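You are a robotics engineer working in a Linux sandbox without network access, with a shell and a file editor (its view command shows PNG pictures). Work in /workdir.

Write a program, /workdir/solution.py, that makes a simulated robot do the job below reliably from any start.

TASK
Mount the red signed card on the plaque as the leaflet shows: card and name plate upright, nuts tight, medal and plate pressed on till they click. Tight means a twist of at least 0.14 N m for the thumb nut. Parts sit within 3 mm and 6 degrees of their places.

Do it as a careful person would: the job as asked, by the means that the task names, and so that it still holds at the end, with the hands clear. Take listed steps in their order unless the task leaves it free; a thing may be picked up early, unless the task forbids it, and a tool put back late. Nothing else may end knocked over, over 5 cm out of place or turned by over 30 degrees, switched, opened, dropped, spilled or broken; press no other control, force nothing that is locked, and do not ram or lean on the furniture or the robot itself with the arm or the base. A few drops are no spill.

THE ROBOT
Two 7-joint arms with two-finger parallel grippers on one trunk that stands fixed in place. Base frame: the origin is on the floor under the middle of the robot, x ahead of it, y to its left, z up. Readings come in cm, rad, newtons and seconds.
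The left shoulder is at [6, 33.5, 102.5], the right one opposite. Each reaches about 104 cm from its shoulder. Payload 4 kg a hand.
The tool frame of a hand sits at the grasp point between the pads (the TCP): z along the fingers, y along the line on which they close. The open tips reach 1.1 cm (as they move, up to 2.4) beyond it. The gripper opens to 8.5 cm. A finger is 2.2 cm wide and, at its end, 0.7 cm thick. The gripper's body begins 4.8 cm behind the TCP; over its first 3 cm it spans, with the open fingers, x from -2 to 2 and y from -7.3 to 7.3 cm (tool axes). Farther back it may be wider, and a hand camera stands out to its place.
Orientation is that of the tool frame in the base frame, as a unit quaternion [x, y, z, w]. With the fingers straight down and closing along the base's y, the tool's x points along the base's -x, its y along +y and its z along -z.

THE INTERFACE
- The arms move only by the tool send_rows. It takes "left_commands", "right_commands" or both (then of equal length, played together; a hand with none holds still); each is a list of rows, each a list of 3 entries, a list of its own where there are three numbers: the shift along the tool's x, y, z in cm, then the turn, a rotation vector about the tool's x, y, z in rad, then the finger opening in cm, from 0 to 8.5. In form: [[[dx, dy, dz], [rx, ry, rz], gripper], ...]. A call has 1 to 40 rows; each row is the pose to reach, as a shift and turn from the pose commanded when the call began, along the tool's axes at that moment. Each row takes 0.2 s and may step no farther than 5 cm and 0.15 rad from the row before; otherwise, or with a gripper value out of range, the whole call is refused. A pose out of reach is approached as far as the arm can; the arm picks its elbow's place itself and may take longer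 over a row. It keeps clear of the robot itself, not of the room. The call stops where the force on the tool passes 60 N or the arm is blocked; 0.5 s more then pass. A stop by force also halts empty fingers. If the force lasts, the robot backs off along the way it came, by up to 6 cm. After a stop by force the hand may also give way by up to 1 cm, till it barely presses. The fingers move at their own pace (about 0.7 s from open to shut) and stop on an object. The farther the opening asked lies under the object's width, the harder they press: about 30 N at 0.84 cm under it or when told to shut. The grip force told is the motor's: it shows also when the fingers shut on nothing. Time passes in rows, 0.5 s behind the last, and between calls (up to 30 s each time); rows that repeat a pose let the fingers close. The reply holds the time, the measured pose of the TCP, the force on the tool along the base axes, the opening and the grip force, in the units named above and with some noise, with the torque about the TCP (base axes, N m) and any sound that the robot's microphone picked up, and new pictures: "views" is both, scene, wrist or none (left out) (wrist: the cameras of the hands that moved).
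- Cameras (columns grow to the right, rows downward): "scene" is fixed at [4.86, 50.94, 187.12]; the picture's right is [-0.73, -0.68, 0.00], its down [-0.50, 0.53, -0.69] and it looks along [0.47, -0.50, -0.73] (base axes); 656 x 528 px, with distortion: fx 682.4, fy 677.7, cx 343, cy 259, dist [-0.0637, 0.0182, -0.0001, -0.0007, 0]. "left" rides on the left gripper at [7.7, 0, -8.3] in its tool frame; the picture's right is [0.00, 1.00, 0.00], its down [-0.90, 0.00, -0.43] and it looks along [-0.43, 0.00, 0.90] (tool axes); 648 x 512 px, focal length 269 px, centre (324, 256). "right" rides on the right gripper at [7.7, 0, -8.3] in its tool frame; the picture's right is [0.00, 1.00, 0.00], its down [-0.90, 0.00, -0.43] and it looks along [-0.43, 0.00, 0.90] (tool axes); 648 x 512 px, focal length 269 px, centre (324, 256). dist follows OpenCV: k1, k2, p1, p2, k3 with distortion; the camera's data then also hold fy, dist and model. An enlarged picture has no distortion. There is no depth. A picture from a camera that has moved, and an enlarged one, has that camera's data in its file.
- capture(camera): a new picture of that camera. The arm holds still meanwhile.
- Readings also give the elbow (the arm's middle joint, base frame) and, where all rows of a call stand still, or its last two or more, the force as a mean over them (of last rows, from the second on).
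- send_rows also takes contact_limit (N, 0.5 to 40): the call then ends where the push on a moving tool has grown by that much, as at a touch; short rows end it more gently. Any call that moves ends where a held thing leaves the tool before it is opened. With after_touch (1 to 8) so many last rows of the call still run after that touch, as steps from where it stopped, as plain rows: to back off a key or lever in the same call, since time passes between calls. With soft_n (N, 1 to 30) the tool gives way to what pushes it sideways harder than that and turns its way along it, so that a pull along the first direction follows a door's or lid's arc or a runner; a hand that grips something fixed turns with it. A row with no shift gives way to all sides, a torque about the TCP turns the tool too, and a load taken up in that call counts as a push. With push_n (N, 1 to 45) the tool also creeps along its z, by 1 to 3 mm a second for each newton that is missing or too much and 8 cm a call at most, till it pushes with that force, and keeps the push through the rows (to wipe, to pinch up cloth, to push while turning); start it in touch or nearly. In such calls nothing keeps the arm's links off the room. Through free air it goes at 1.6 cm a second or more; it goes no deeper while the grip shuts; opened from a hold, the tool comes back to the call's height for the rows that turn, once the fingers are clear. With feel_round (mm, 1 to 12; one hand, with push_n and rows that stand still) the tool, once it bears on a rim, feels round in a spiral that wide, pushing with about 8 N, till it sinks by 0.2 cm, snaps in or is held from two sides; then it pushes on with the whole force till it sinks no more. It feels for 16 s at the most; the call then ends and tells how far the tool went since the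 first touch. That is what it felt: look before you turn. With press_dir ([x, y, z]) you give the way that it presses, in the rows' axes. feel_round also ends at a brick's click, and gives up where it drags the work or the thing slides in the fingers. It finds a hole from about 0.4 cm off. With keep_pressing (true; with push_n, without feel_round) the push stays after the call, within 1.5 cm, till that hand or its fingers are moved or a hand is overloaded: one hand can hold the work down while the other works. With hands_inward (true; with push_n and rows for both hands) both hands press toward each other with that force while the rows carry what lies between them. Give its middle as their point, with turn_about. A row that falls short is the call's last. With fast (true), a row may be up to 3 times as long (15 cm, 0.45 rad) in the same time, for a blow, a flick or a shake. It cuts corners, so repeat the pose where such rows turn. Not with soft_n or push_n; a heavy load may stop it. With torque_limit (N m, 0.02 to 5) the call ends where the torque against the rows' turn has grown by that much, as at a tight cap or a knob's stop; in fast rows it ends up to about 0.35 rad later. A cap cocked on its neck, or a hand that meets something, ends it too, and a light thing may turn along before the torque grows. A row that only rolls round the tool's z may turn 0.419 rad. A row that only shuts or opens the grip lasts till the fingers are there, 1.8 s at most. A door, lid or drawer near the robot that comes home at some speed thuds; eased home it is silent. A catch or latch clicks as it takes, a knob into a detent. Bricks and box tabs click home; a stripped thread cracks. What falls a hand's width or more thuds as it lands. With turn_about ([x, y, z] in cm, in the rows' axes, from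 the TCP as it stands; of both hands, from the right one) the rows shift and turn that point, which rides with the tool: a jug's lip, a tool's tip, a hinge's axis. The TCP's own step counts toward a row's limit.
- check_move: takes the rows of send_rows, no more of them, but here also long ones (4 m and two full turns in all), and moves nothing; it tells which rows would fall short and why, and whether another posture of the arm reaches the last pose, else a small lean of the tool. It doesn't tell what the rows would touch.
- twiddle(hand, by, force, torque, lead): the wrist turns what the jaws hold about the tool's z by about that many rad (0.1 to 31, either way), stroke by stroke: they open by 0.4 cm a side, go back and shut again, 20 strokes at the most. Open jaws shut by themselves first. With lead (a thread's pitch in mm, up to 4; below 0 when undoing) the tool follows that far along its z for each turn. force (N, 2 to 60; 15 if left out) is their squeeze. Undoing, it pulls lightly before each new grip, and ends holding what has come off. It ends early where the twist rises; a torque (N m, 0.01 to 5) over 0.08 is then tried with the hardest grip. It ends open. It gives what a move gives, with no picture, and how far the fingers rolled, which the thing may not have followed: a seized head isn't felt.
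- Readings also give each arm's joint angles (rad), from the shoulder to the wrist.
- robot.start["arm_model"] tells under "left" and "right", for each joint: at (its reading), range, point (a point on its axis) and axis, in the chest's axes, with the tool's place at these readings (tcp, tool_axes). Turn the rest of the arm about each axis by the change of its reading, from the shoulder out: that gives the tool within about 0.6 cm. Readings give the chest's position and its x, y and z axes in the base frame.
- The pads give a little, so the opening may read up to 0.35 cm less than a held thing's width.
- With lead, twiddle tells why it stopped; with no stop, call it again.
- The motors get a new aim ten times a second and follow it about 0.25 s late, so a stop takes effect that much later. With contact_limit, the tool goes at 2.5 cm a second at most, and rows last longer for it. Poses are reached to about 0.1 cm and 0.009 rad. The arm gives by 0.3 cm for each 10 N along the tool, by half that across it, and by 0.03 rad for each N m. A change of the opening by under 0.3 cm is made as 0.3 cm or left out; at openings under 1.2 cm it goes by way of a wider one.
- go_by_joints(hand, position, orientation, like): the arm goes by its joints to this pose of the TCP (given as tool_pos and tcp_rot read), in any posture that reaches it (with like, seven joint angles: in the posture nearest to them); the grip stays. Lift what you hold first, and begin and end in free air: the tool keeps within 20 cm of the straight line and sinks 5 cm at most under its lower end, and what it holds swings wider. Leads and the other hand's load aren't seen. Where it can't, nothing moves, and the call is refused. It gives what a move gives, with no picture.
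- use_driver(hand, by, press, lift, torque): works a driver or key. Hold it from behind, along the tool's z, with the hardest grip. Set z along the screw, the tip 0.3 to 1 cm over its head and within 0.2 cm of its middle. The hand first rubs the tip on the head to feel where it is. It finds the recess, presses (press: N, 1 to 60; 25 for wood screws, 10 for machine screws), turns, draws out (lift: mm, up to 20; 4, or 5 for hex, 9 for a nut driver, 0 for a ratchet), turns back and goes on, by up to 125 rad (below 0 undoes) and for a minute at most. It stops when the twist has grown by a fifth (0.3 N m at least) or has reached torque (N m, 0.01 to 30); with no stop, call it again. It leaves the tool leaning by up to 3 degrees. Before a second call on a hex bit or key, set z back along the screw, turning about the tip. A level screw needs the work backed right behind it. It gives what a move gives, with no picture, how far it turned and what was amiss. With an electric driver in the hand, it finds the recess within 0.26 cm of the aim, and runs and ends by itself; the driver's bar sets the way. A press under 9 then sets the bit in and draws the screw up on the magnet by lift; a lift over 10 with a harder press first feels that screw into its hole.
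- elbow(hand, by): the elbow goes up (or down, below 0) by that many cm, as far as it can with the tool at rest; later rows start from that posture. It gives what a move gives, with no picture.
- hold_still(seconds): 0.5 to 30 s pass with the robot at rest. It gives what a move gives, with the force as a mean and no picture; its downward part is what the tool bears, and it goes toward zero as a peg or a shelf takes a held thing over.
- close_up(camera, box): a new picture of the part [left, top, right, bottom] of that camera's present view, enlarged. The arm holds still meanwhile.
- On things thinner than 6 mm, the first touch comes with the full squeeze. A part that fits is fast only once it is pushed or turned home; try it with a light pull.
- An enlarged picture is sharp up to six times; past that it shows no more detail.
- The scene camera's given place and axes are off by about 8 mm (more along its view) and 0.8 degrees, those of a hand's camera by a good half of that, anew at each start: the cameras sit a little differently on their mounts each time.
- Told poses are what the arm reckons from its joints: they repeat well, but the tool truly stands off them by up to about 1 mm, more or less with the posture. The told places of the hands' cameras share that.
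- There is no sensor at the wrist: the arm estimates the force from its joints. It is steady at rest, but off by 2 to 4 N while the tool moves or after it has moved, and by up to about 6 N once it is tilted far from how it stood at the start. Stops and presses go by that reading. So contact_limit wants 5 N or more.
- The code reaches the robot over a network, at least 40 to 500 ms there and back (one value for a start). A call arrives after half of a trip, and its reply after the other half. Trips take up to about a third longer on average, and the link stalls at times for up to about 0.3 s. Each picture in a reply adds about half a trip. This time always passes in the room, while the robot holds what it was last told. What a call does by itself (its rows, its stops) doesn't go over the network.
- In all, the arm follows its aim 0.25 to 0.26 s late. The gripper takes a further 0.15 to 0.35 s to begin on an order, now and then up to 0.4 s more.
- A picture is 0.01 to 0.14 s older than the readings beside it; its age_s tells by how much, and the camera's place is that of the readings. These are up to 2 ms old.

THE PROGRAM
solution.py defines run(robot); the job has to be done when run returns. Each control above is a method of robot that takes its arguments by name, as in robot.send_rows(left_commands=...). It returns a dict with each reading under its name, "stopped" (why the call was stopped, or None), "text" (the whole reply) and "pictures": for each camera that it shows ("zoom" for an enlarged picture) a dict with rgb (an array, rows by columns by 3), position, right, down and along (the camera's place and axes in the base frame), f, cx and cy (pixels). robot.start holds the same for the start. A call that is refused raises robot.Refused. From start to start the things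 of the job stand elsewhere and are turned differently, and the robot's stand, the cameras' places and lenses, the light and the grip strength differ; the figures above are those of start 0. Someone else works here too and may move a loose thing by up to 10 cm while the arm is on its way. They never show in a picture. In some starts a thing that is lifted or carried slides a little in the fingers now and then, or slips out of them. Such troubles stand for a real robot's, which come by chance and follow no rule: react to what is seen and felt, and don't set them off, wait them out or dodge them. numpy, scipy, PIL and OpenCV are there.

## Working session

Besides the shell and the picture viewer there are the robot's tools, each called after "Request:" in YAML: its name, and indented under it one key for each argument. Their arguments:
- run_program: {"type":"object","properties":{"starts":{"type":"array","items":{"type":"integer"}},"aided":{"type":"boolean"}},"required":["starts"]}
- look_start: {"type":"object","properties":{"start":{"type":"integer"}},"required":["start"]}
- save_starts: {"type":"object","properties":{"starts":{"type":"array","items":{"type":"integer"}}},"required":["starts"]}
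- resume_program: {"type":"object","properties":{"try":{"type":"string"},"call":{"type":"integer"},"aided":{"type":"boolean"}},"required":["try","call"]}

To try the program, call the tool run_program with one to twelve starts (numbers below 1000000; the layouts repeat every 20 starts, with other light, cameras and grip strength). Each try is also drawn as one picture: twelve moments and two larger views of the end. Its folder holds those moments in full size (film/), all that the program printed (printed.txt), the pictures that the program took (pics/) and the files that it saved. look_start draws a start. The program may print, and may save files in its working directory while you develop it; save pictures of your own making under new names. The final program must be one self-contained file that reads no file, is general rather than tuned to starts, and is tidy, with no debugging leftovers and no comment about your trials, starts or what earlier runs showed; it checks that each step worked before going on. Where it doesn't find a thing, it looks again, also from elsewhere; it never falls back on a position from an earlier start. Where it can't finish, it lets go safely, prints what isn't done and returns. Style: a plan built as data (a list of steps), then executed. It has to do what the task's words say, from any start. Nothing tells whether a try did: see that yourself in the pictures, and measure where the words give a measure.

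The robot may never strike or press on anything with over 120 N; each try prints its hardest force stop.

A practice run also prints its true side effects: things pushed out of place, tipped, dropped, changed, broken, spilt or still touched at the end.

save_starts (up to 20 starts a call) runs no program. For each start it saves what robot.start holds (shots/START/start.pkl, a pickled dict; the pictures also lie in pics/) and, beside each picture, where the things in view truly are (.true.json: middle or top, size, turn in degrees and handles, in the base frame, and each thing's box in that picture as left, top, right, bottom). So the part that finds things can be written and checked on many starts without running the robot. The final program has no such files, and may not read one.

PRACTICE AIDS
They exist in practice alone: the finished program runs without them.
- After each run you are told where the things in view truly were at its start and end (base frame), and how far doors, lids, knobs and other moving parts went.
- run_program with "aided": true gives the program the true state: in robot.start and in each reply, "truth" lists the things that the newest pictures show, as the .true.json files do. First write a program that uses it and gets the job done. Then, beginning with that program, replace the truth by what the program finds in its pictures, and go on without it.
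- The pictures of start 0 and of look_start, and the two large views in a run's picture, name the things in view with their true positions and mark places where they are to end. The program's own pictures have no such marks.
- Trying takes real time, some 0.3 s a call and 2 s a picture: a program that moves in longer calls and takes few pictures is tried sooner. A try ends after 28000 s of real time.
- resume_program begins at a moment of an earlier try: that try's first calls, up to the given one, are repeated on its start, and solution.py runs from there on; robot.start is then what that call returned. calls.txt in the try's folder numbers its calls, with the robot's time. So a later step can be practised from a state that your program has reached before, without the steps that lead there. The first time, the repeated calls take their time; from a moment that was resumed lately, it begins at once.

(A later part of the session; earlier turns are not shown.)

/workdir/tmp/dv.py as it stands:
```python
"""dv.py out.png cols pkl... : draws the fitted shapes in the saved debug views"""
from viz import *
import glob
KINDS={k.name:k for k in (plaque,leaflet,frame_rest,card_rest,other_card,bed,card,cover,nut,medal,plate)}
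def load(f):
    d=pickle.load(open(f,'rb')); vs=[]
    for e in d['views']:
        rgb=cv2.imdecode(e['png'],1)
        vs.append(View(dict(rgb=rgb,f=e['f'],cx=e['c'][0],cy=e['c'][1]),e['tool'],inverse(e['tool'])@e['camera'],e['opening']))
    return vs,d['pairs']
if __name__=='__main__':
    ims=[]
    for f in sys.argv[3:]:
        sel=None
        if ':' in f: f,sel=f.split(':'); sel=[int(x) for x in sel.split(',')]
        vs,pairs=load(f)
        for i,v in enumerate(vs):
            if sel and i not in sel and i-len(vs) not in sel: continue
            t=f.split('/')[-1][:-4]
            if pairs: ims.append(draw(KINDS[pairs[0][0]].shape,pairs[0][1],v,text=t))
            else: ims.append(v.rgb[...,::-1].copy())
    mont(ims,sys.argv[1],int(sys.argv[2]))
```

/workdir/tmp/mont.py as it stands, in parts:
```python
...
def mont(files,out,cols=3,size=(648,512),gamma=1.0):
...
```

Request:
run_program:
  starts: [100,101,103,104,106,107,110,111,114,115]
  aided: true

```text
start 100: the program ran to its end; ended at 1072 s after 585 calls; force stops 0; side effects: none; picture: runs/020_start100/film.png
truly, at the start (base frame, cm): walnut plaque middle [56.6, -8.1, 95.3], turned -89.0 degrees; card bed middle [56.5, 9.8, 95.6], turned -90.0 degrees; signed card middle [56.0, -34.5, 95.1], turned -89.0 degrees; acrylic cover middle [56.5, 20.2, 95.3], turned -90.0 degrees; thumb nut middle [60.5, 26.6, 93.7], turned 81.0 degrees; thumb nut middle [43.5, 26.8, 93.7], turned -90.0 degrees; thumb nut middle [43.6, 8.2, 93.8], turned -44.0 degrees; thumb nut middle [44.1, 0.7, 93.7], turned -173.0 degrees; football medal middle [43.4, -23.2, 94.6], turned -150.0 degrees; name plate middle [47.0, -45.1, 93.7], turned 6.0 degrees; parts rest middle [51.9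, -29.4, 94.0], turned -89.0 degrees; signed card middle [55.8, -24.1, 95.1], turned -89.0 degrees
truly, at the end (base frame, cm): walnut plaque middle [56.6, -8.0, 95.3], turned -89.0 degrees; card bed middle [56.5, -4.0, 95.8], turned -89.0 degrees; signed card middle [56.4, -4.0, 96.1], turned -89.0 degrees; acrylic cover middle [56.5, -4.1, 96.7], turned -89.0 degrees; thumb nut middle [60.5, 26.6, 93.7], turned 81.0 degrees; thumb nut middle [50.7, -1.9, 97.6], turned -122.0 degrees; thumb nut middle [43.6, 8.2, 93.8], turned -44.0 degrees; thumb nut middle [44.1, 0.7, 93.7], turned -173.0 degrees; football medal middle [60.3, -12.9, 95.3], turned -88.0 degrees; name plate middle [53.1, -13.1, 95.3], turned -89.0 degrees; parts rest middle [51.9, -29.4, 94.0], turned -89.0 degrees; signed card middle [55.8, -24.1, 95.1], turned -89.0 degrees; parts rest middle [54.1, 15.0, 94.0], turned -90.0 degrees
truly, parts that move: light tent button slides from 0 (shut) to 2 (open) mm: -0 at the start, -0 to -0 on the way, -0 at the end; third cabinet shallow drawer slides from 0 (shut) to 320 (open) mm: 0 at the start, 0 to 0 on the way, 0 at the end; second cabinet shallow drawer slides from 0 (shut) to 320 (open) mm: 0 at the start, 0 to 0 on the way, 0 at the end; third cabinet tool drawer slides from 0 (shut) to 320 (open) mm: 0 at the start, 0 to 0 on the way, 0 at the end; second cabinet tool drawer slides from 0 (shut) to 320 (open) mm: 0 at the start, 0 to 0 on the way, 0 at the end; third cabinet lowest drawer slides from 0 (shut) to 320 (open) mm: 0 at the start, 0 to 0 on the way, 0 at the end

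start 101: the program ran to its end; ended at 2301 s after 1136 calls; force stops 0; side effects: none; picture: runs/020_start101/film.png
truly, at the start (base frame, cm): walnut plaque middle [39.6, -13.8, 95.3], turned -97.0 degrees; card bed middle [41.5, 4.8, 95.6], turned -90.0 degrees; signed card middle [41.9, -40.7, 95.1], turned -90.0 degrees; acrylic cover middle [41.5, 15.2, 95.3], turned -90.0 degrees; thumb nut middle [28.8, 17.1, 93.9], turned -145.0 degrees; thumb nut middle [31.6, -0.9, 93.9], turned 92.0 degrees; thumb nut middle [31.6, 7.5, 94.5], turned -90.0 degrees; thumb nut middle [28.0, 11.7, 93.7], turned 121.0 degrees; football medal middle [32.0, -30.3, 94.8], turned -90.0 degrees; name plate middle [40.7, -49.3, 93.7], turned 30.0 degrees; card plaque leaflet middle [60.7, -4.7, 106.3], turned -91.0 degrees; signed card middle [41.8, -30.3, 95.1], turned -90.0 degrees; parts rest middle [37.8, -35.5, 94.0], turned -90.0 degrees; parts rest middle [39.1, 10.0, 94.0], turned -90.0 degrees; third cabinet shallow drawer middle [41.3, -10.7, 81.3], slid to 0.0 (shut 0.0, open 32.0); light tent plug middle [71.8, -45.0, 106.0], turned -90.0 degrees
truly, at the end (base frame, cm): walnut plaque middle [39.6, -13.8, 95.3], turned -97.0 degrees; card bed middle [40.1, -9.9, 95.8], turned 83.0 degrees; signed card middle [40.1, -9.9, 96.1], turned -96.0 degrees; acrylic cover middle [40.1, -9.8, 96.7], turned -97.0 degrees; thumb nut middle [28.8, 17.1, 93.9], turned -146.0 degrees; thumb nut middle [31.6, -0.9, 93.9], turned 92.0 degrees; thumb nut middle [34.6, -6.9, 97.6], turned -132.0 degrees; thumb nut middle [28.0, 11.7, 93.7], turned 121.0 degrees; football medal middle [38.2, -23.8, 94.9], turned 10.0 degrees; name plate middle [40.7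, -49.3, 93.7], turned 30.0 degrees; signed card middle [40.7, -30.4, 95.1], turned -90.0 degrees; parts rest middle [37.8, -35.5, 94.0], turned -90.0 degrees; parts rest middle [39.1, 10.0, 94.0], turned -90.0 degrees
truly, parts that move: third cabinet shallow drawer slides from 0 (shut) to 320 (open) mm: 0 at the start, 0 to 0 on the way, 0 at the end; third cabinet tool drawer slides from 0 (shut) to 320 (open) mm: 0 at the start, 0 to 0 on the way, 0 at the end; second cabinet shallow drawer slides from 0 (shut) to 320 (open) mm: 0 at the start, 0 to 0 on the way, 0 at the end
CAPPED

start 103: the program ran to its end; ended at 1530 s after 678 calls; force stops 0; side effects: none; picture: runs/020_start103/film.png
truly, at the start (base frame, cm): walnut plaque middle [58.9, -14.7, 95.3], turned -174.0 degrees; card bed middle [61.4, 1.3, 95.6], turned -94.0 degrees; signed card middle [61.7, -45.3, 95.1], turned -88.0 degrees; acrylic cover middle [62.1, 11.7, 95.3], turned -94.0 degrees; thumb nut middle [56.2, 22.5, 93.7], turned 7.0 degrees; thumb nut middle [48.8, 14.8, 94.0], turned 96.0 degrees; thumb nut middle [51.7, 4.7, 94.5], turned -94.0 degrees; thumb nut middle [46.0, -1.0, 93.7], turned 107.0 degrees; football medal middle [49.2, -33.1, 94.5], turned -141.0 degrees; name plate middle [49.4, -40.3, 94.5], turned 102.0 degrees; parts rest middle [59.3, 6.7, 94.0], turned -94.0 degrees; signed card middle [61.2, -34.9, 95.1], turned -88.0 degrees; parts rest middle [57.4, -40.2, 94.0], turned -88.0 degrees
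truly, at the end (base frame, cm): walnut plaque middle [58.7, -14.8, 95.3], turned -173.0 degrees; card bed middle [62.7, -14.3, 95.8], turned 7.0 degrees; signed card middle [62.8, -14.3, 96.1], turned -173.0 degrees; acrylic cover middle [62.8, -14.3, 96.7], turned 7.0 degrees; thumb nut middle [56.2, 22.5, 93.7], turned 7.0 degrees; thumb nut middle [48.8, 14.8, 94.0], turned 96.0 degrees; thumb nut middle [64.3, -8.4, 97.6], turned -99.0 degrees; thumb nut middle [46.0, -1.0, 93.7], turned 107.0 degrees; football medal middle [54.2, -19.0, 95.3], turned -173.0 degrees; name plate middle [53.3, -11.8, 95.3], turned -173.0 degrees; parts rest middle [57.4, -40.2, 94.0], turned -88.0 degrees; signed card middle [61.2, -34.9, 95.1], turned -88.0 degrees
truly, parts that move: third cabinet shallow drawer slides from 0 (shut) to 320 (open) mm: 0 at the start, 0 to 0 on the way, 0 at the end; third cabinet tool drawer slides from 0 (shut) to 320 (open) mm: 0 at the start, 0 to 0 on the way, 0 at the end; second cabinet shallow drawer slides from 0 (shut) to 320 (open) mm: 0 at the start, 0 to 0 on the way, 0 at the end; light tent button slides from 0 (shut) to 2 (open) mm: -0 at the start, -0 to -0 on the way, -0 at the end; third cabinet lowest drawer slides from 0 (shut) to 320 (open) mm: 0 at the start, 0 to 0 on the way, 0 at the end; second cabinet tool drawer slides from 0 (shut) to 320 (open) mm: 0 at the start, 0 to 0 on the way, 0 at the end

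start 104: the program ran to its end; ended at 1121 s after 599 calls; force stops 0; side effects: none; picture: runs/020_start104/film.png
truly, at the start (base frame, cm): walnut plaque middle [43.8, 5.6, 95.3], turned -86.0 degrees; card bed middle [46.5, 24.8, 95.6], turned -90.0 degrees; signed card middle [47.9, -21.1, 95.1], turned -91.0 degrees; acrylic cover middle [46.5, 35.2, 95.3], turned -90.0 degrees; thumb nut middle [46.9, 41.9, 93.7], turned -8.0 degrees; thumb nut middle [35.8, 18.3, 93.7], turned -81.0 degrees; thumb nut middle [33.1, 25.2, 93.7], turned 167.0 degrees; thumb nut middle [33.1, 41.3, 93.7], turned 83.0 degrees; football medal middle [38.1, -29.1, 93.7], turned 2.0 degrees; name plate middle [38.3, -16.1, 94.5], turned -21.0 degrees; parts rest middle [44.0, -15.8, 94.0], turned -91.0 degrees; signed card middle [48.0, -10.7, 95.1], turned -91.0 degrees; parts rest middle [44.1, 30.0, 94.0], turned -90.0 degrees; card plaque leaflet middle [66.2, 12.2, 106.3], turned -89.0 degrees; third cabinet shallow drawer middle [46.3, 9.3, 81.3], slid to 0.0 (shut 0.0, open 32.0); light tent plug middle [76.8, -25.0, 106.0], turned -90.0 degrees
truly, at the end (base frame, cm): walnut plaque middle [43.8, 5.7, 95.3], turned -86.0 degrees; card bed middle [43.4, 9.7, 95.8], turned -86.0 degrees; signed card middle [43.5, 9.6, 96.1], turned -86.0 degrees; acrylic cover middle [43.5, 9.6, 96.7], turned 95.0 degrees; thumb nut middle [46.9, 41.9, 93.7], turned -8.0 degrees; thumb nut middle [35.8, 18.3, 93.7], turned -81.0 degrees; thumb nut middle [37.6, 11.5, 97.6], turned 111.0 degrees; thumb nut middle [33.1, 41.3, 93.7], turned 83.0 degrees; football medal middle [47.7, 0.9, 95.3], turned 94.0 degrees; name plate middle [40.6, 0.4, 95.3],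 turned -86.0 degrees; light tent button middle [24.7, -58.5, 113.0], slid to -0.0 (shut 0.0, open 0.2); parts rest middle [44.1, 30.0, 94.0], turned -90.0 degrees; parts rest middle [44.0, -15.8, 94.0], turned -91.0 degrees; signed card middle [48.0, -10.7, 95.1], turned -91.0 degrees
truly, parts that move: third cabinet shallow drawer slides from 0 (shut) to 320 (open) mm: 0 at the start, 0 to 0 on the way, 0 at the end; third cabinet tool drawer slides from 0 (shut) to 320 (open) mm: 0 at the start, 0 to 0 on the way, 0 at the end; second cabinet shallow drawer slides from 0 (shut) to 320 (open) mm: 0 at the start, 0 to 0 on the way, 0 at the end; second cabinet tool drawer slides from 0 (shut) to 320 (open) mm: 0 at the start, 0 to 0 on the way, 0 at the end; third cabinet lowest drawer slides from 0 (shut) to 320 (open) mm: 0 at the start, 0 to 0 on the way, 0 at the end; light tent button slides from 0 (shut) to 2 (open) mm: -0 at the start, -0 to -0 on the way, -0 at the end

start 106: the program ran to its end; ended at 1511 s after 781 calls; force stops 0; side effects: none; picture: runs/020_start106/film.png
truly, at the start (base frame, cm): walnut plaque middle [44.1, -3.7, 95.3], turned -91.0 degrees; card bed middle [47.0, 17.1, 95.6], turned -89.0 degrees; signed card middle [49.0, -30.2, 95.1], turned -90.0 degrees; acrylic cover middle [46.7, 27.5, 95.3], turned -89.0 degrees; thumb nut middle [33.3, 29.3, 93.7], turned -80.0 degrees; thumb nut middle [36.9, 24.5, 94.5], turned -89.0 degrees; thumb nut middle [37.0, 19.5, 94.5], turned -89.0 degrees; thumb nut middle [37.1, 14.5, 94.5], turned -89.0 degrees; football medal middle [52.9, -37.6, 93.7], turned -115.0 degrees; name plate middle [43.7, -39.5, 93.7], turned -82.0 degrees; parts rest middle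 [44.4, 22.2, 94.0], turned -89.0 degrees; card plaque leaflet middle [67.0, 3.3, 106.3], turned -90.0 degrees; parts rest middle [45.1, -25.0, 94.0], turned -90.0 degrees; signed card middle [49.1, -19.8, 95.1], turned -90.0 degrees; third cabinet shallow drawer middle [46.3, -0.7, 81.3], slid to 0.0 (shut 0.0, open 32.0)
truly, at the end (base frame, cm): walnut plaque middle [44.0, -3.8, 95.3], turned -92.0 degrees; card bed middle [44.1, 0.2, 95.8], turned -91.0 degrees; signed card middle [44.1, 0.2, 96.1], turned -91.0 degrees; acrylic cover middle [44.1, 0.2, 96.7], turned -91.0 degrees; thumb nut middle [33.3, 29.3, 93.7], turned -80.0 degrees; thumb nut middle [39.7, 23.2, 94.5], turned -45.0 degrees; thumb nut middle [38.4, 2.6, 97.6], turned 114.0 degrees; thumb nut middle [37.1, 14.5, 94.5], turned -89.0 degrees; football medal middle [47.4, -8.9, 95.3], turned -90.0 degrees; name plate middle [40.2, -8.8, 95.3], turned -92.0 degrees; parts rest middle [45.1, -25.0, 94.0], turned -90.0 degrees; parts rest middle [44.4, 22.2, 94.0], turned -89.0 degrees; signed card middle [49.1, -19.9, 95.1], turned -89.0 degrees
truly, parts that move: third cabinet shallow drawer slides from 0 (shut) to 320 (open) mm: 0 at the start, 0 to 0 on the way, 0 at the end; third cabinet tool drawer slides from 0 (shut) to 320 (open) mm: 0 at the start, 0 to 0 on the way, 0 at the end; second cabinet shallow drawer slides from 0 (shut) to 320 (open) mm: 0 at the start, 0 to 0 on the way, 0 at the end; second cabinet tool drawer slides from 0 (shut) to 320 (open) mm: 0 at the start, 0 to 0 on the way, 0 at the end

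start 107: the program ran to its end; ended at 1572 s after 711 calls; force stops 0; side effects: none; picture: runs/020_start107/film.png
truly, at the start (base frame, cm): walnut plaque middle [50.4, 6.9, 95.3], turned -92.0 degrees; card bed middle [51.5, 24.8, 95.6], turned -90.0 degrees; signed card middle [53.1, -25.5, 95.1], turned -89.0 degrees; acrylic cover middle [51.5, 35.2, 95.3], turned -90.0 degrees; thumb nut middle [39.2, 41.6, 93.7], turned 171.0 degrees; thumb nut middle [56.4, 41.9, 93.7], turned 164.0 degrees; thumb nut middle [41.6, 27.5, 94.5], turned -90.0 degrees; thumb nut middle [42.3, 20.5, 94.5], turned 74.0 degrees; football medal middle [39.2, -31.9, 93.8], turned -135.0 degrees; name plate middle [38.7, -23.5, 94.3], turned 6.0 degrees; parts rest middle [49.1, 30.0, 94.0], turned -90.0 degrees; signed card middle [52.9, -15.1, 95.1], turned -89.0 degrees; parts rest middle [49.0, -20.4, 94.0], turned -89.0 degrees; card plaque leaflet middle [70.6, 9.8, 106.3], turned -89.0 degrees; third cabinet shallow drawer middle [51.3, 9.3, 81.3], slid to 0.0 (shut 0.0, open 32.0); third cabinet tool drawer middle [51.1, 9.3, 72.9], slid to 0.0 (shut 0.0, open 32.0)
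truly, at the end (base frame, cm): walnut plaque middle [50.4, 6.9, 95.3], turned -92.0 degrees; card bed middle [50.6, 10.9, 95.8], turned -92.0 degrees; signed card middle [50.6, 10.9, 96.1], turned -92.0 degrees; acrylic cover middle [50.6, 10.9, 96.7], turned -93.0 degrees; thumb nut middle [39.2, 41.6, 93.7], turned 171.0 degrees; thumb nut middle [56.4, 41.9, 93.7], turned 164.0 degrees; thumb nut middle [37.6, 13.4, 93.7], turned -4.0 degrees; thumb nut middle [44.9, 13.4, 97.6], turned 82.0 degrees; football medal middle [53.7, 1.7, 95.3], turned -92.0 degrees; name plate middle [46.6, 2.0, 95.3], turned -92.0 degrees; parts rest middle [49.1, 30.0, 94.0], turned -90.0 degrees; parts rest middle [49.0, -20.4, 94.0], turned -89.0 degrees; signed card middle [52.9, -15.1, 95.1], turned -89.0 degrees
truly, parts that move: third cabinet shallow drawer slides from 0 (shut) to 320 (open) mm: 0 at the start, 0 to 0 on the way, 0 at the end; third cabinet tool drawer slides from 0 (shut) to 320 (open) mm: 0 at the start, 0 to 0 on the way, 0 at the end; second cabinet shallow drawer slides from 0 (shut) to 320 (open) mm: 0 at the start, 0 to 0 on the way, 0 at the end; second cabinet tool drawer slides from 0 (shut) to 320 (open) mm: 0 at the start, 0 to 0 on the way, 0 at the end; third cabinet lowest drawer slides from 0 (shut) to 320 (open) mm: 0 at the start, 0 to 0 on the way, 0 at the end

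start 110: the program ran to its end; ended at 1593 s after 835 calls; force stops 0; side effects: none; picture: runs/020_start110/film.png
truly, at the start (base frame, cm): walnut plaque middle [55.3, 6.0, 95.3], turned 95.0 degrees; card bed middle [56.4, 23.6, 95.6], turned -86.0 degrees; signed card middle [56.7, -23.1, 95.1], turned -88.0 degrees; acrylic cover middle [55.7, 33.9, 95.3], turned -86.0 degrees; thumb nut middle [63.6, 41.7, 93.7], turned -75.0 degrees; thumb nut middle [42.6, 31.4, 94.0], turned -75.0 degrees; thumb nut middle [46.3, 25.6, 94.5], turned -86.0 degrees; thumb nut middle [46.6, 20.6, 94.5], turned -86.0 degrees; football medal middle [66.6, -20.9, 93.7], turned -35.0 degrees; light tent button middle [34.7, -58.5, 113.0], slid to -0.0 (shut 0.0, open 0.2); parts rest middle [53.6, 28.6, 94.0], turned -86.0 degrees; card plaque leaflet middle [76.0, 11.0, 106.3], turned -90.0 degrees; third cabinet shallow drawer middle [56.3, 9.3, 81.3], slid to 0.0 (shut 0.0, open 32.0); signed card middle [56.4, -12.7, 95.1], turned -88.0 degrees; parts rest middle [52.5, -18.0, 94.0], turned -88.0 degrees
truly, at the end (base frame, cm): walnut plaque middle [55.4, 6.0, 95.3], turned 95.0 degrees; card bed middle [55.8, 2.0, 95.8], turned 96.0 degrees; signed card middle [55.8, 2.0, 96.1], turned 95.0 degrees; acrylic cover middle [55.8, 2.0, 96.7], turned -85.0 degrees; thumb nut middle [63.6, 41.7, 93.7], turned -75.0 degrees; thumb nut middle [42.6, 31.4, 94.0], turned -75.0 degrees; thumb nut middle [61.6, 0.2, 97.6], turned 120.0 degrees; thumb nut middle [46.6, 20.6, 94.5], turned -86.0 degrees; football medal middle [51.3, 10.6, 95.3], turned -82.0 degrees; name plate middle [58.5, 11.3, 95.3], turned 96.0 degrees; parts rest middle [53.6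, 28.6, 94.0], turned -86.0 degrees; parts rest middle [52.5, -18.0, 94.0], turned -88.0 degrees; signed card middle [56.4, -12.7, 95.1], turned -88.0 degrees
truly, parts that move: light tent button slides from 0 (shut) to 2 (open) mm: -0 at the start, -0 to -0 on the way, -0 at the end; third cabinet shallow drawer slides from 0 (shut) to 320 (open) mm: 0 at the start, 0 to 0 on the way, 0 at the end; third cabinet tool drawer slides from 0 (shut) to 320 (open) mm: 0 at the start, 0 to 0 on the way, 0 at the end; second cabinet shallow drawer slides from 0 (shut) to 320 (open) mm: 0 at the start, 0 to 0 on the way, 0 at the end; third cabinet lowest drawer slides from 0 (shut) to 320 (open) mm: 0 at the start, 0 to 0 on the way, 0 at the end; second cabinet tool drawer slides from 0 (shut) to 320 (open) mm: 0 at the start, 0 to 0 on the way, 0 at the end

start 111: the program ran to its end; ended at 1071 s after 546 calls; force stops 0; side effects: none; picture: runs/020_start111/film.png
truly, at the start (base frame, cm): walnut plaque middle [45.7, 3.1, 95.3], turned -86.0 degrees; card bed middle [46.5, 19.8, 95.6], turned -90.0 degrees; signed card middle [46.4, -25.7, 95.1], turned -91.0 degrees; acrylic cover middle [46.5, 30.2, 95.3], turned -90.0 degrees; thumb nut middle [33.1, 16.6, 93.7], turned 82.0 degrees; thumb nut middle [34.8, 23.9, 94.5], turned -19.0 degrees; thumb nut middle [38.1, 36.9, 93.7], turned -121.0 degrees; thumb nut middle [57.9, 36.2, 93.7], turned 151.0 degrees; football medal middle [47.2, -34.5, 93.7], turned -77.0 degrees; name plate middle [40.3, -35.3, 93.7], turned 42.0 degrees; signed card middle [46.6, -15.3, 95.1], turned -91.0 degrees; parts rest middle [42.5, -20.4, 94.0], turned -91.0 degrees; parts rest middle [44.1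, 25.0, 94.0], turned -90.0 degrees; card plaque leaflet middle [66.0, 6.0, 106.3], turned -90.0 degrees; third cabinet shallow drawer middle [46.3, 4.3, 81.3], slid to 0.0 (shut 0.0, open 32.0)
truly, at the end (base frame, cm): walnut plaque middle [45.6, 3.1, 95.3], turned -86.0 degrees; card bed middle [45.4, 7.1, 95.8], turned -86.0 degrees; signed card middle [45.4, 7.1, 96.1], turned -86.0 degrees; acrylic cover middle [45.4, 7.1, 96.7], turned -86.0 degrees; thumb nut middle [33.1, 16.6, 93.7], turned 82.0 degrees; thumb nut middle [39.5, 9.0, 97.6], turned -21.0 degrees; thumb nut middle [38.1, 36.9, 93.7], turned -121.0 degrees; thumb nut middle [57.9, 36.2, 93.7], turned 151.0 degrees; football medal middle [49.6, -1.6, 95.3], turned -87.0 degrees; name plate middle [42.4, -2.1, 95.3], turned -86.0 degrees; light tent button middle [24.7, -63.5, 113.0], slid to -0.0 (shut 0.0, open 0.2); parts rest middle [44.1, 25.0, 94.0], turned -90.0 degrees; parts rest middle [42.5, -20.4, 94.0], turned -91.0 degrees; signed card middle [44.8, -15.4, 95.1], turned -86.0 degrees
truly, parts that move: third cabinet shallow drawer slides from 0 (shut) to 320 (open) mm: 0 at the start, 0 to 0 on the way, 0 at the end; third cabinet tool drawer slides from 0 (shut) to 320 (open) mm: 0 at the start, 0 to 0 on the way, 0 at the end; second cabinet shallow drawer slides from 0 (shut) to 320 (open) mm: 0 at the start, 0 to 0 on the way, 0 at the end; second cabinet tool drawer slides from 0 (shut) to 320 (open) mm: 0 at the start, 0 to 0 on the way, 0 at the end; light tent button slides from 0 (shut) to 2 (open) mm: -0 at the start, -0 to -0 on the way, -0 at the end

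start 114: the program ran to its end; ended at 2306 s after 1061 calls; force stops 0; side effects: plaque nut0 on the floor; picture: runs/020_start114/film.png
truly, at the start (base frame, cm): walnut plaque middle [36.5, 0.3, 95.3], turned -3.0 degrees; card bed middle [41.5, 19.8, 95.6], turned -90.0 degrees; signed card middle [43.7, -26.5, 95.1], turned -90.0 degrees; acrylic cover middle [41.5, 30.2, 95.3], turned -90.0 degrees; thumb nut middle [30.7, 31.7, 94.5], turned -90.0 degrees; thumb nut middle [41.4, 36.9, 93.7], turned 8.0 degrees; thumb nut middle [30.6, 13.6, 93.7], turned -21.0 degrees; thumb nut middle [45.4, 11.5, 93.7], turned 90.0 degrees; football medal middle [45.8, -35.7, 93.7], turned -49.0 degrees; name plate middle [35.0, -32.8, 93.8], turned -173.0 degrees; signed card middle [43.6, -16.1, 95.1], turned -90.0 degrees; parts rest middle [39.1, 25.0, 94.0], turned -90.0 degrees; parts rest middle [39.7, -21.4, 94.0], turned -90.0 degrees; card plaque leaflet middle [61.7, 6.7, 106.3], turned -91.0 degrees; third cabinet shallow drawer middle [41.3, 4.3, 81.3], slid to 0.0 (shut 0.0, open 32.0); light tent plug middle [71.8, -30.0, 106.0], turned -90.0 degrees
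truly, at the end (base frame, cm): walnut plaque middle [36.5, 0.3, 95.3], turned -3.0 degrees; card bed middle [32.6, 0.6, 95.8], turned 177.0 degrees; signed card middle [32.6, 0.6, 96.1], turned -3.0 degrees; acrylic cover middle [32.6, 0.5, 96.7], turned -3.0 degrees; thumb nut middle [14.4, 23.2, 0.7], turned 105.0 degrees; thumb nut middle [41.4, 36.9, 93.7], turned 8.0 degrees; thumb nut middle [30.6, 13.6, 93.7], turned -21.0 degrees; thumb nut middle [45.4, 11.5, 93.7], turned 90.0 degrees; football medal middle [45.8, -35.7, 93.7], turned -49.0 degrees; name plate middle [35.0, -32.8, 93.8], turned -173.0 degrees; parts rest middle [39.1, 25.0, 94.0], turned -90.0 degrees; parts rest middle [39.7, -21.4, 94.0], turned -90.0 degrees; signed card middle [43.7, -16.1, 95.1], turned -90.0 degrees; light tent cord middle [63.0, -40.0, 94.6]
truly, parts that move: third cabinet shallow drawer slides from 0 (shut) to 320 (open) mm: 0 at the start, 0 to 0 on the way, 0 at the end; third cabinet tool drawer slides from 0 (shut) to 320 (open) mm: 0 at the start, 0 to 0 on the way, 0 at the end; second cabinet shallow drawer slides from 0 (shut) to 320 (open) mm: 0 at the start, 0 to 0 on the way, 0 at the end; second cabinet tool drawer slides from 0 (shut) to 320 (open) mm: 0 at the start, 0 to 0 on the way, 0 at the end
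CAPPED

start 115: the program ran to its end; ended at 1118 s after 623 calls; force stops 0; side effects: none; picture: runs/020_start115/film.png
truly, at the start (base frame, cm): walnut plaque middle [58.6, -4.5, 95.3], turned -91.0 degrees; card bed middle [61.5, 14.8, 95.6], turned -90.0 degrees; signed card middle [62.5, -31.3, 95.1], turned -90.0 degrees; acrylic cover middle [61.5, 25.2, 95.3], turned -90.0 degrees; thumb nut middle [56.0, 8.5, 93.7], turned 81.0 degrees; thumb nut middle [50.7, 24.2, 94.5], turned -63.0 degrees; thumb nut middle [51.2, 31.6, 93.7], turned 55.0 degrees; thumb nut middle [48.7, 10.6, 93.9], turned -83.0 degrees; football medal middle [50.2, -22.0, 94.6], turned -99.0 degrees; name plate middle [63.0, -41.0, 93.7], turned -36.0 degrees; parts rest middle [59.1, 20.0, 94.0], turned -90.0 degrees; parts rest middle [58.5, -26.1, 94.0], turned -90.0 degrees; signed card middle [62.4, -20.9, 95.1], turned -90.0 degrees; third cabinet shallow drawer middle [61.3, -0.7, 81.3], slid to 0.0 (shut 0.0, open 32.0)
truly, at the end (base frame, cm): walnut plaque middle [58.5, -4.5, 95.3], turned -91.0 degrees; card bed middle [58.6, -0.5, 95.8], turned -91.0 degrees; signed card middle [58.6, -0.5, 96.1], turned -91.0 degrees; acrylic cover middle [58.6, -0.5, 96.7], turned -91.0 degrees; thumb nut middle [56.0, 8.5, 93.7], turned 81.0 degrees; thumb nut middle [53.0, 1.9, 97.6], turned -98.0 degrees; thumb nut middle [51.2, 31.6, 93.7], turned 55.0 degrees; thumb nut middle [48.7, 10.6, 93.9], turned -83.0 degrees; football medal middle [62.0, -9.6, 95.3], turned -90.0 degrees; name plate middle [54.8, -9.4, 95.3], turned -91.0 degrees; parts rest middle [58.5, -26.1, 94.0], turned -90.0 degrees; parts rest middle [59.1, 20.0, 94.0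], turned -90.0 degrees; signed card middle [61.4, -20.3, 95.1], turned -80.0 degrees
truly, parts that move: third cabinet shallow drawer slides from 0 (shut) to 320 (open) mm: 0 at the start, 0 to 0 on the way, 0 at the end; third cabinet tool drawer slides from 0 (shut) to 320 (open) mm: 0 at the start, 0 to 0 on the way, 0 at the end; second cabinet shallow drawer slides from 0 (shut) to 320 (open) mm: 0 at the start, 0 to 0 on the way, 0 at the end; second cabinet tool drawer slides from 0 (shut) to 320 (open) mm: 0 at the start, 0 to 0 on the way, 0 at the end; third cabinet lowest drawer slides from 0 (shut) to 320 (open) mm: 0 at the start, 0 to 0 on the way, 0 at the end
```

```bash
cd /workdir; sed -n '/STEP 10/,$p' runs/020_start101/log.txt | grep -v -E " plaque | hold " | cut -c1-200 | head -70
```

```text
 999 #449 STEP 10 press the medal on
 999 #449 plan medal right final w 3.60 held [0.00 0.00 1.57|-75.0° t180.0°] pick [31.92 -30.35 97.22|15.3° t179.5°] place [42.53 -19.20 97.43|8.2° t179.7°]
1012 #456 plan medal right final w 3.60 held [0.00 0.00 1.57|-75.0° t180.0°] pick [31.92 -30.35 97.22|15.3° t179.5°] place [42.58 -19.16 97.57|8.6° t179.7°]
1017 #459 confirm medal [-0.003 0.000 0.013] [-0.175 -0.003 -0.154] joint 0.78 own 0.79
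1023 #462 grip medal right [31.96 -30.39 97.24|15.4° t179.1°] open 3.51 N 30.20 miss [-0.038 -0.043 0.007] F [-0.300 -0.500 -0.500]
1030 #467 FORCED DROP medal row 3 of 9 tool [39.060 -22.860 99.560]
1031 #468 SETBACK the medal has slipped out of the fingers
1040 #475 inspect right medal [39.025 -22.878 96.317] -> [38.49 -24.33 98.44|103.7° t34.5°] fit 0.22 colour 0.11 above 3.81
1040 #475       truth False [38.2, -23.8, 94.9] yaw 10.00 tilt 110
1067 #489 sighting medal 0.20 [43.30 -12.84 94.89|83.1° t0.0°]
1076 #495 inspect right medal [43.297 -12.838 94.885] -> [45.11 -12.55 96.84|140.4° t34.9°] fit 0.25 colour 0.18 above 2.20
1076 #495       truth False [38.2, -23.8, 94.9] yaw 10.00 tilt 110
1076 #495 sighting medal 0.18 [43.82 -8.99 94.89|41.5° t0.0°]
1089 #501 inspect right medal [43.822 -8.988 94.885] -> [41.78 -8.91 97.24|11.9° t24.1°] fit 0.25 colour 0.18 above 2.60
1089 #501       truth False [38.2, -23.8, 94.9] yaw 10.00 tilt 110
1089 #501 sighting medal 0.15 [41.72 -11.09 94.89|96.9° t0.0°]
1102 #507 inspect right medal [41.722 -11.088 94.885] -> [41.47 -8.89 97.47|151.9° t42.1°] fit 0.26 colour 0.18 above 2.71
1102 #507       truth False [38.2, -23.8, 94.9] yaw 10.00 tilt 110
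1135 #527 sighting medal 0.19 [43.34 -11.24 94.89|41.5° t0.0°]
1146 #533 inspect right medal [43.337 -11.243 94.885] -> [42.50 -11.28 99.06|95.9° t25.6°] fit 0.25 colour 0.19 above 4.45
1146 #533       truth False [38.2, -23.8, 94.9] yaw 10.00 tilt 110
1146 #533 sighting medal 0.18 [43.53 -9.20 94.89|69.2° t0.0°]
1159 #539 inspect right medal [43.529 -9.203 94.885] -> [41.56 -8.99 96.74|178.6° t26.2°] fit 0.24 colour 0.19 above 2.12
1159 #539       truth False [38.2, -23.8, 94.9] yaw 10.00 tilt 110
1159 #539 sighting medal 0.17 [43.69 -7.04 94.89|138.5° t0.0°]
1172 #545 inspect right medal [43.687 -7.043 94.885] -> [41.65 -9.15 96.73|151.4° t29.6°] fit 0.25 colour 0.16 above 2.11
1172 #545       truth False [38.2, -23.8, 94.9] yaw 10.00 tilt 110
1172 #545 SETBACK the medal is not to be seen
1186 #551 inspect right medal [39.025 -22.878 96.317] -> [38.50 -24.31 98.47|111.9° t35.1°] fit 0.23 colour 0.11 above 3.82
1186 #551       truth False [38.2, -23.8, 94.9] yaw 10.00 tilt 110
1213 #565 sighting medal 0.20 [43.20 -12.94 94.89|69.2° t0.0°]
1222 #571 inspect right medal [43.195 -12.942 94.885] -> [45.26 -12.72 96.30|148.0° t34.9°] fit 0.25 colour 0.18 above 1.66
1222 #571       truth False [38.2, -23.8, 94.9] yaw 10.00 tilt 110
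1222 #571 sighting medal 0.18 [43.72 -8.57 94.89|13.8° t0.0°]
1234 #577 inspect right medal [43.720 -8.567 94.885] -> [41.61 -9.43 100.34|20.6° t44.7°] fit 0.27 colour 0.18 above 5.55
1234 #577       truth False [38.2, -23.8, 94.9] yaw 10.00 tilt 110
1234 #577 sighting medal 0.16 [41.80 -9.79 94.89|27.7° t0.0°]
1247 #583 inspect right medal [41.795 -9.792 94.885] -> [39.67 -7.92 95.85|145.7° t49.3°] fit 0.27 colour 0.18 above 1.00
1247 #583       truth False [38.2, -23.8, 94.9] yaw 10.00 tilt 110
1281 #603 sighting medal 0.19 [43.28 -11.08 94.89|83.1° t0.0°]
1291 #609 inspect right medal [43.277 -11.077 94.885] -> [41.53 -8.97 96.58|0.8° t40.6°] fit 0.23 colour 0.19 above 1.84
1291 #609       truth False [38.2, -23.8, 94.9] yaw 10.00 tilt 110
1291 #609 sighting medal 0.18 [43.80 -7.23 94.89|41.5° t0.0°]
1304 #615 inspect right medal [43.802 -7.227 94.885] -> [41.63 -9.01 95.66|139.3° t39.6°] fit 0.26 colour 0.16 above 0.94
1304 #615       truth False [38.2, -23.8, 94.9] yaw 10.00 tilt 110
1304 #615 sighting medal 0.15 [41.53 -8.10 94.89|41.5° t0.0°]
1317 #621 inspect right medal [41.527 -8.102 94.885] -> [41.78 -9.27 97.05|163.3° t55.1°] fit 0.24 colour 0.16 above 2.16
1317 #621       truth False [38.2, -23.8, 94.9] yaw 10.00 tilt 110
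1317 #621 SETBACK the medal is not to be seen
1331 #627 inspect right medal [39.025 -22.878 96.317] -> [38.48 -24.32 98.46|109.5° t35.1°] fit 0.22 colour 0.11 above 3.82
1331 #627       truth False [38.2, -23.8, 94.9] yaw 10.00 tilt 110
1358 #641 sighting medal 0.20 [43.22 -12.91 94.89|83.1° t0.0°]
1367 #647 inspect right medal [43.219 -12.908 94.885] -> [45.25 -12.73 96.20|153.7° t35.2°] fit 0.23 colour 0.18 above 1.55
1367 #647       truth False [38.2, -23.8, 94.9] yaw 10.00 tilt 110
1367 #647 sighting medal 0.18 [43.98 -7.10 94.89|138.5° t0.0°]
1381 #653 inspect right medal [43.983 -7.105 94.885] -> [41.90 -8.77 97.19|-169.8° t31.6°] fit 0.25 colour 0.16 above 2.55
1381 #653       truth False [38.2, -23.8, 94.9] yaw 10.00 tilt 110
1381 #653 sighting medal 0.17 [41.82 -9.76 94.89|13.8° t0.0°]
1394 #659 inspect right medal [41.819 -9.758 94.885] -> [39.62 -7.87 96.29|134.2° t53.5°] fit 0.29 colour 0.18 above 1.40
1407 #665 inspect right medal [39.615 -7.865 96.288] -> [41.17 -9.97 98.65|18.0° t33.6°] fit 0.26 colour 0.16 above 4.04
1407 #665       truth False [38.2, -23.8, 94.9] yaw 10.00 tilt 110
1440 #685 sighting medal 0.19 [43.29 -11.14 94.89|83.1° t0.0°]
1450 #691 inspect right medal [43.286 -11.141 94.885] -> [41.75 -9.13 96.81|105.3° t29.6°] fit 0.22 colour 0.19 above 2.22
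1450 #691       truth False [38.2, -23.8, 94.9] yaw 10.00 tilt 110
1450 #691 sighting medal 0.18 [43.46 -8.98 94.89|138.5° t0.0°]
1464 #697 inspect right medal [43.461 -8.982 94.885] -> [41.69 -10.27 94.78|39.0° t22.3°] fit 0.24 colour 0.18 above 0.20
1464 #697       truth False [38.2, -23.8, 94.9] yaw 10.00 tilt 110
1464 #697 SETBACK the medal is not to be seen
1478 #703 inspect right medal [39.025 -22.878 96.317] -> [38.53 -24.33 98.45|38.7° t35.0°] fit 0.23 colour 0.11 above 3.81
1478 #703       truth False [38.2, -23.8, 94.9] yaw 10.00 tilt 110
```

```bash
cd /workdir && sed -n '/STEP 6/,$p' runs/020_start114/log.txt | grep -v -E " plaque | hold " | cut -c1-200 | head -40; for f in runs/020_start*/log.txt; do awk -v f=${f:9:8} '/FORCED DROP/{d=$0; sub(/.*DROP /,"",d); want=1; next} want&&/truth True/{t=$0; sub(/.*truth True/,"",t); print f, d, "=>", t; want=0}' $f; done | grep -E "nut|medal|plate" | cut -c1-140
```

```text
 758 #365 STEP 6 screw thumb nut 1 down tight
 758 #365 plan thumb nut left final w 2.06 held [-0.00 0.00 1.42|-30.0° t180.0°] pick [30.70 31.66 96.74|-16.0° t179.9°] place [29.95 -4.99 99.83|-62.9° t179.6°]
 764 #368 confirm thumb nut [0.008 0.002 -0.055] [0.111 0.043 0.424] joint 0.80 own 0.71
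 770 #371 grip thumb nut left [30.73 31.62 96.79|-15.4° t179.7°] open 1.99 N 32.80 miss [-0.025 -0.025 0.107] F [0.500 -2.100 3.500]
 778 #376 FORCED DROP thumb nut row 3 of 16 tool [30.490 20.390 100.880]
 780 #377 SETBACK the thumb nut has slipped out of the fingers
 790 #384 inspect left thumb nut [30.483 20.396 94.888] -> [28.12 18.06 93.10|68.0° t80.3°] fit 0.32 colour 0.16 above -1.08
 790 #384       truth False [30.5, 25.1, 94.5] yaw -83.00 tilt 0
 819 #397 sighting thumb nut 0.66 [30.45 25.19 94.58|0.0° t0.0°]
 832 #404 inspect left thumb nut [30.450 25.192 94.582] -> [30.52 25.11 95.23|-8.2° t0.1°] fit 0.83 colour 0.77 above 0.85
 832 #404       truth True [30.5, 25.1, 94.5] yaw -83.00 tilt 0
 843 #410 plan thumb nut left final w 2.06 held [0.00 0.00 1.42|0.0° t180.0°] pick [30.51 25.11 96.65|-8.2° t179.9°] place [30.01 -4.99 99.83|-62.8° t179.6°]
 851 #414 confirm thumb nut [0.004 0.003 -0.024] [-0.023 0.056 0.154] joint 0.79 own 0.70
 857 #417 grip thumb nut left [30.57 25.09 96.60|-7.8° t179.6°] open 2.04 N 32.10 miss [-0.045 -0.018 -0.020] F [-0.900 -2.100 1.700]
 864 #422 FORCED DROP thumb nut row 0 of 15 tool [30.510 25.130 101.460]
 866 #423 SETBACK the thumb nut has slipped out of the fingers
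 877 #430 inspect left thumb nut [30.477 25.132 94.883] -> [30.46 25.16 95.27|12.0° t0.1°] fit 0.82 colour 0.78 above 0.89
 877 #430       truth True [30.5, 25.2, 94.5] yaw -64.00 tilt 0
 888 #436 plan thumb nut left final w 2.06 held [-0.00 0.00 1.42|-30.0° t180.0°] pick [30.46 25.15 96.69|-18.0° t179.9°] place [29.92 -5.01 99.86|-62.9° t179.6°]
 896 #440 confirm thumb nut [0.008 0.009 -0.047] [-0.051 -0.039 -0.217] joint 0.80 own 0.67
 903 #443 grip thumb nut left [30.41 25.16 96.66|-18.1° t180.0°] open 2.08 N 40.50 miss [0.056 -0.024 0.017] F [-0.100 -1.300 1.300]
 912 #448    > send_rows heard: thud
 912 #448 FORCED DROP thumb nut row 9 of 15 tool [30.010 0.500 101.870]
 913 #449 SETBACK the thumb nut has slipped out of the fingers
 923 #456 inspect left thumb nut [30.000 0.480 98.109] -> [32.22 2.33 96.08|92.3° t88.5°] fit 0.37 colour 0.13 above 2.03
 923 #456       truth False [30.6, 13.6, 93.7] yaw -21.00 tilt 0
 952 #469 sighting thumb nut 0.26 [69.03 -15.96 94.58|0.0° t0.0°]
 961 #475 inspect right thumb nut [69.029 -15.956 94.582] -> [68.47 -16.22 98.44|0.9° t94.3°] fit 0.32 colour 0.25 above 4.40
 961 #475       truth False [45.4, 11.5, 93.7] yaw 90.00 tilt 0
 961 #475 sighting thumb nut 0.25 [69.25 39.69 94.58|0.0° t0.0°]
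 980 #482 inspect left thumb nut [69.248 39.691 94.582] -> [70.18 39.52 93.36|2.9° t93.1°] fit 0.37 colour 0.25 above -0.68
 980 #482       truth False [41.4, 36.9, 93.7] yaw 8.00 tilt 0
 980 #482 sighting thumb nut 0.24 [58.40 55.44 94.58|0.0° t0.0°]
 994 #488 inspect left thumb nut [58.398 55.441 94.582] -> [59.97 58.53 94.46|12.1° t72.7°] fit 0.39 colour 0.25 above 0.19
 994 #488       truth False [41.4, 36.9, 93.7] yaw 8.00 tilt 0
 994 #488 sighting thumb nut 0.23 [69.22 -31.10 94.58|0.0° t0.0°]
1012 #495 inspect right thumb nut [69.224 -31.098 94.582] -> [69.36 -31.31 95.44|-0.2° t69.4°] fit 0.36 colour 0.24 above 1.13
1012 #495       truth False [45.4, 11.5, 93.7] yaw 90.00 tilt 0
1050 #515 sighting thumb nut 0.29 [60.79 55.15 94.58|0.0° t0.0°]
1063 #522 inspect left thumb nut [60.794 55.154 94.582] -> [62.96 57.33 92.98|79.2° t82.4°] fit 0.41 colour 0.13 above -1.17
start100 thumb nut row 10 of 11 tool [50.850 -1.850 101.950] =>  [50.7, -1.9, 98.3] yaw -101.00 tilt 0
start100 medal row 4 of 12 tool [52.630 -17.570 99.560] =>  [48.1, -20.5, 94.6] yaw -140.00 tilt 26
start100 medal row 8 of 13 tool [58.110 -14.330 99.490] =>  [55.8, -16.1, 96.0] yaw -99.00 tilt 27
start103 thumb nut row 4 of 8 tool [64.540 -8.390 101.550] =>  [59.7, -5.5, 94.0] yaw -123.00 tilt 90
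start103 thumb nut row 1 of 5 tool [51.840 -1.450 97.770] =>  [52.5, -1.5, 94.8] yaw 161.00 tilt 90
start103 thumb nut row 15 of 20 tool [52.040 -1.280 97.990] =>  [53.4, -0.9, 94.5] yaw -69.00 tilt 0
start103 medal row 5 of 9 tool [54.350 -18.860 99.510] =>  [53.0, -22.7, 95.9] yaw -162.00 tilt 0
start104 thumb nut row 6 of 7 tool [37.650 11.510 101.740] =>  [37.6, 11.5, 98.3] yaw 128.00 tilt 0
start104 medal row 3 of 20 tool [39.820 -23.580 99.480] =>  [39.2, -27.2, 93.8] yaw 18.00 tilt 27
start104 medal row 17 of 19 tool [47.730 1.030 99.590] =>  [47.4, -0.1, 95.9] yaw 96.00 tilt 0
start106 thumb nut row 19 of 20 tool [39.010 25.990 98.720] =>  [38.7, 23.4, 94.5] yaw 58.00 tilt 180
start106 thumb nut row 2 of 9 tool [40.150 24.110 98.930] =>  [39.7, 23.2, 94.5] yaw -29.00 tilt 0
start106 thumb nut row 1 of 10 tool [39.380 17.250 99.890] =>  [37.6, 18.2, 94.8] yaw -154.00 tilt 90
start106 medal row 12 of 13 tool [50.160 -23.220 99.290] =>  [50.2, -28.4, 94.7] yaw -96.00 tilt 27
start106 medal row 5 of 10 tool [47.790 -11.740 99.490] =>  [48.4, -15.3, 94.6] yaw -70.00 tilt 61
start106 medal row 8 of 16 tool [47.360 -10.910 99.750] =>  [47.8, -11.8, 95.9] yaw -66.00 tilt 0
start106 name plate row 7 of 14 tool [41.260 -17.210 99.170] =>  [42.8, -20.8, 94.6] yaw -76.00 tilt 34
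start106 name plate row 10 of 11 tool [39.700 -8.750 99.280] =>  [40.2, -8.7, 95.4] yaw -92.00 tilt 0
start107 thumb nut row 4 of 6 tool [44.960 13.400 101.720] =>  [42.2, 17.2, 93.7] yaw 2.00 tilt 180
start107 thumb nut row 2 of 20 tool [40.220 17.880 99.850] =>  [40.7, 17.8, 93.7] yaw -2.00 tilt 180
start107 thumb nut row 9 of 20 tool [41.270 21.060 100.190] =>  [40.3, 17.6, 93.7] yaw -67.00 tilt 180
start107 medal row 2 of 18 tool [42.500 -24.310 100.650] =>  [40.6, -29.8, 94.6] yaw -120.00 tilt 27
start107 name plate row 15 of 20 tool [46.060 0.270 99.650] =>  [46.1, -3.5, 94.8] yaw -87.00 tilt 42
start110 thumb nut row 2 of 15 tool [50.710 18.060 100.030] =>  [48.9, 22.9, 94.8] yaw -5.00 tilt 90
start110 thumb nut row 13 of 20 tool [47.180 24.410 99.250] =>  [48.4, 24.8, 94.7] yaw -88.00 tilt 47
start110 thumb nut row 9 of 20 tool [55.270 13.390 100.930] =>  [55.1, 16.1, 94.0] yaw 16.00 tilt 90
start110 medal row 16 of 18 tool [51.280 10.700 99.510] =>  [51.3, 10.6, 95.4] yaw -82.00 tilt 0
start110 name plate row 17 of 20 tool [57.800 -2.780 102.420] =>  [57.9, -5.6, 93.8] yaw 145.00 tilt 6
start110 name plate row 4 of 15 tool [58.390 1.550 100.760] =>  [60.5, -5.1, 93.7] yaw 7.00 tilt 0
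start111 medal row 14 of 15 tool [49.540 -1.570 99.530] =>  [49.5, -1.6, 95.4] yaw -87.00 tilt 0
start111 name plate row 17 of 20 tool [41.740 -12.330 99.650] =>  [40.6, -16.0, 94.6] yaw -62.00 tilt 34
start114 thumb nut row 3 of 16 tool [30.490 20.390 100.880] =>  [30.5, 25.1, 94.5] yaw -83.00 tilt 0
start114 thumb nut row 0 of 15 tool [30.510 25.130 101.460] =>  [30.5, 25.2, 94.5] yaw -64.00 tilt 0
start115 thumb nut row 3 of 9 tool [52.410 7.530 100.870] =>  [51.9, 11.9, 94.5] yaw -71.00 tilt 0
start115 medal row 1 of 9 tool [53.810 -17.800 99.620] =>  [50.1, -22.0, 94.6] yaw -104.00 tilt 11
start115 medal row 8 of 9 tool [62.100 -9.450 99.570] =>  [62.0, -9.6, 95.4] yaw -90.00 tilt 0
start115 name plate row 9 of 17 tool [57.170 -18.400 99.250] =>  [57.1, -23.2, 94.6] yaw -79.00 tilt 34
```

```bash
cd /workdir/tmp && python - <<'EOF'
from dv import *
ims=[]
for f in ['../runs/020_start101/dbg/0475_inspect_medal.pkl']+sorted(glob.glob('../runs/020_start106/dbg/*inspect_medal.pkl'))[3:4]:
    vs,p=load(f); print(f)
    ims+=[v.rgb[...,::-1].copy() for v in vs]
mont(ims,'a.png',2)
EOF
```

```text
../runs/020_start101/dbg/0475_inspect_medal.pkl
../runs/020_start106/dbg/0646_inspect_medal.pkl
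```

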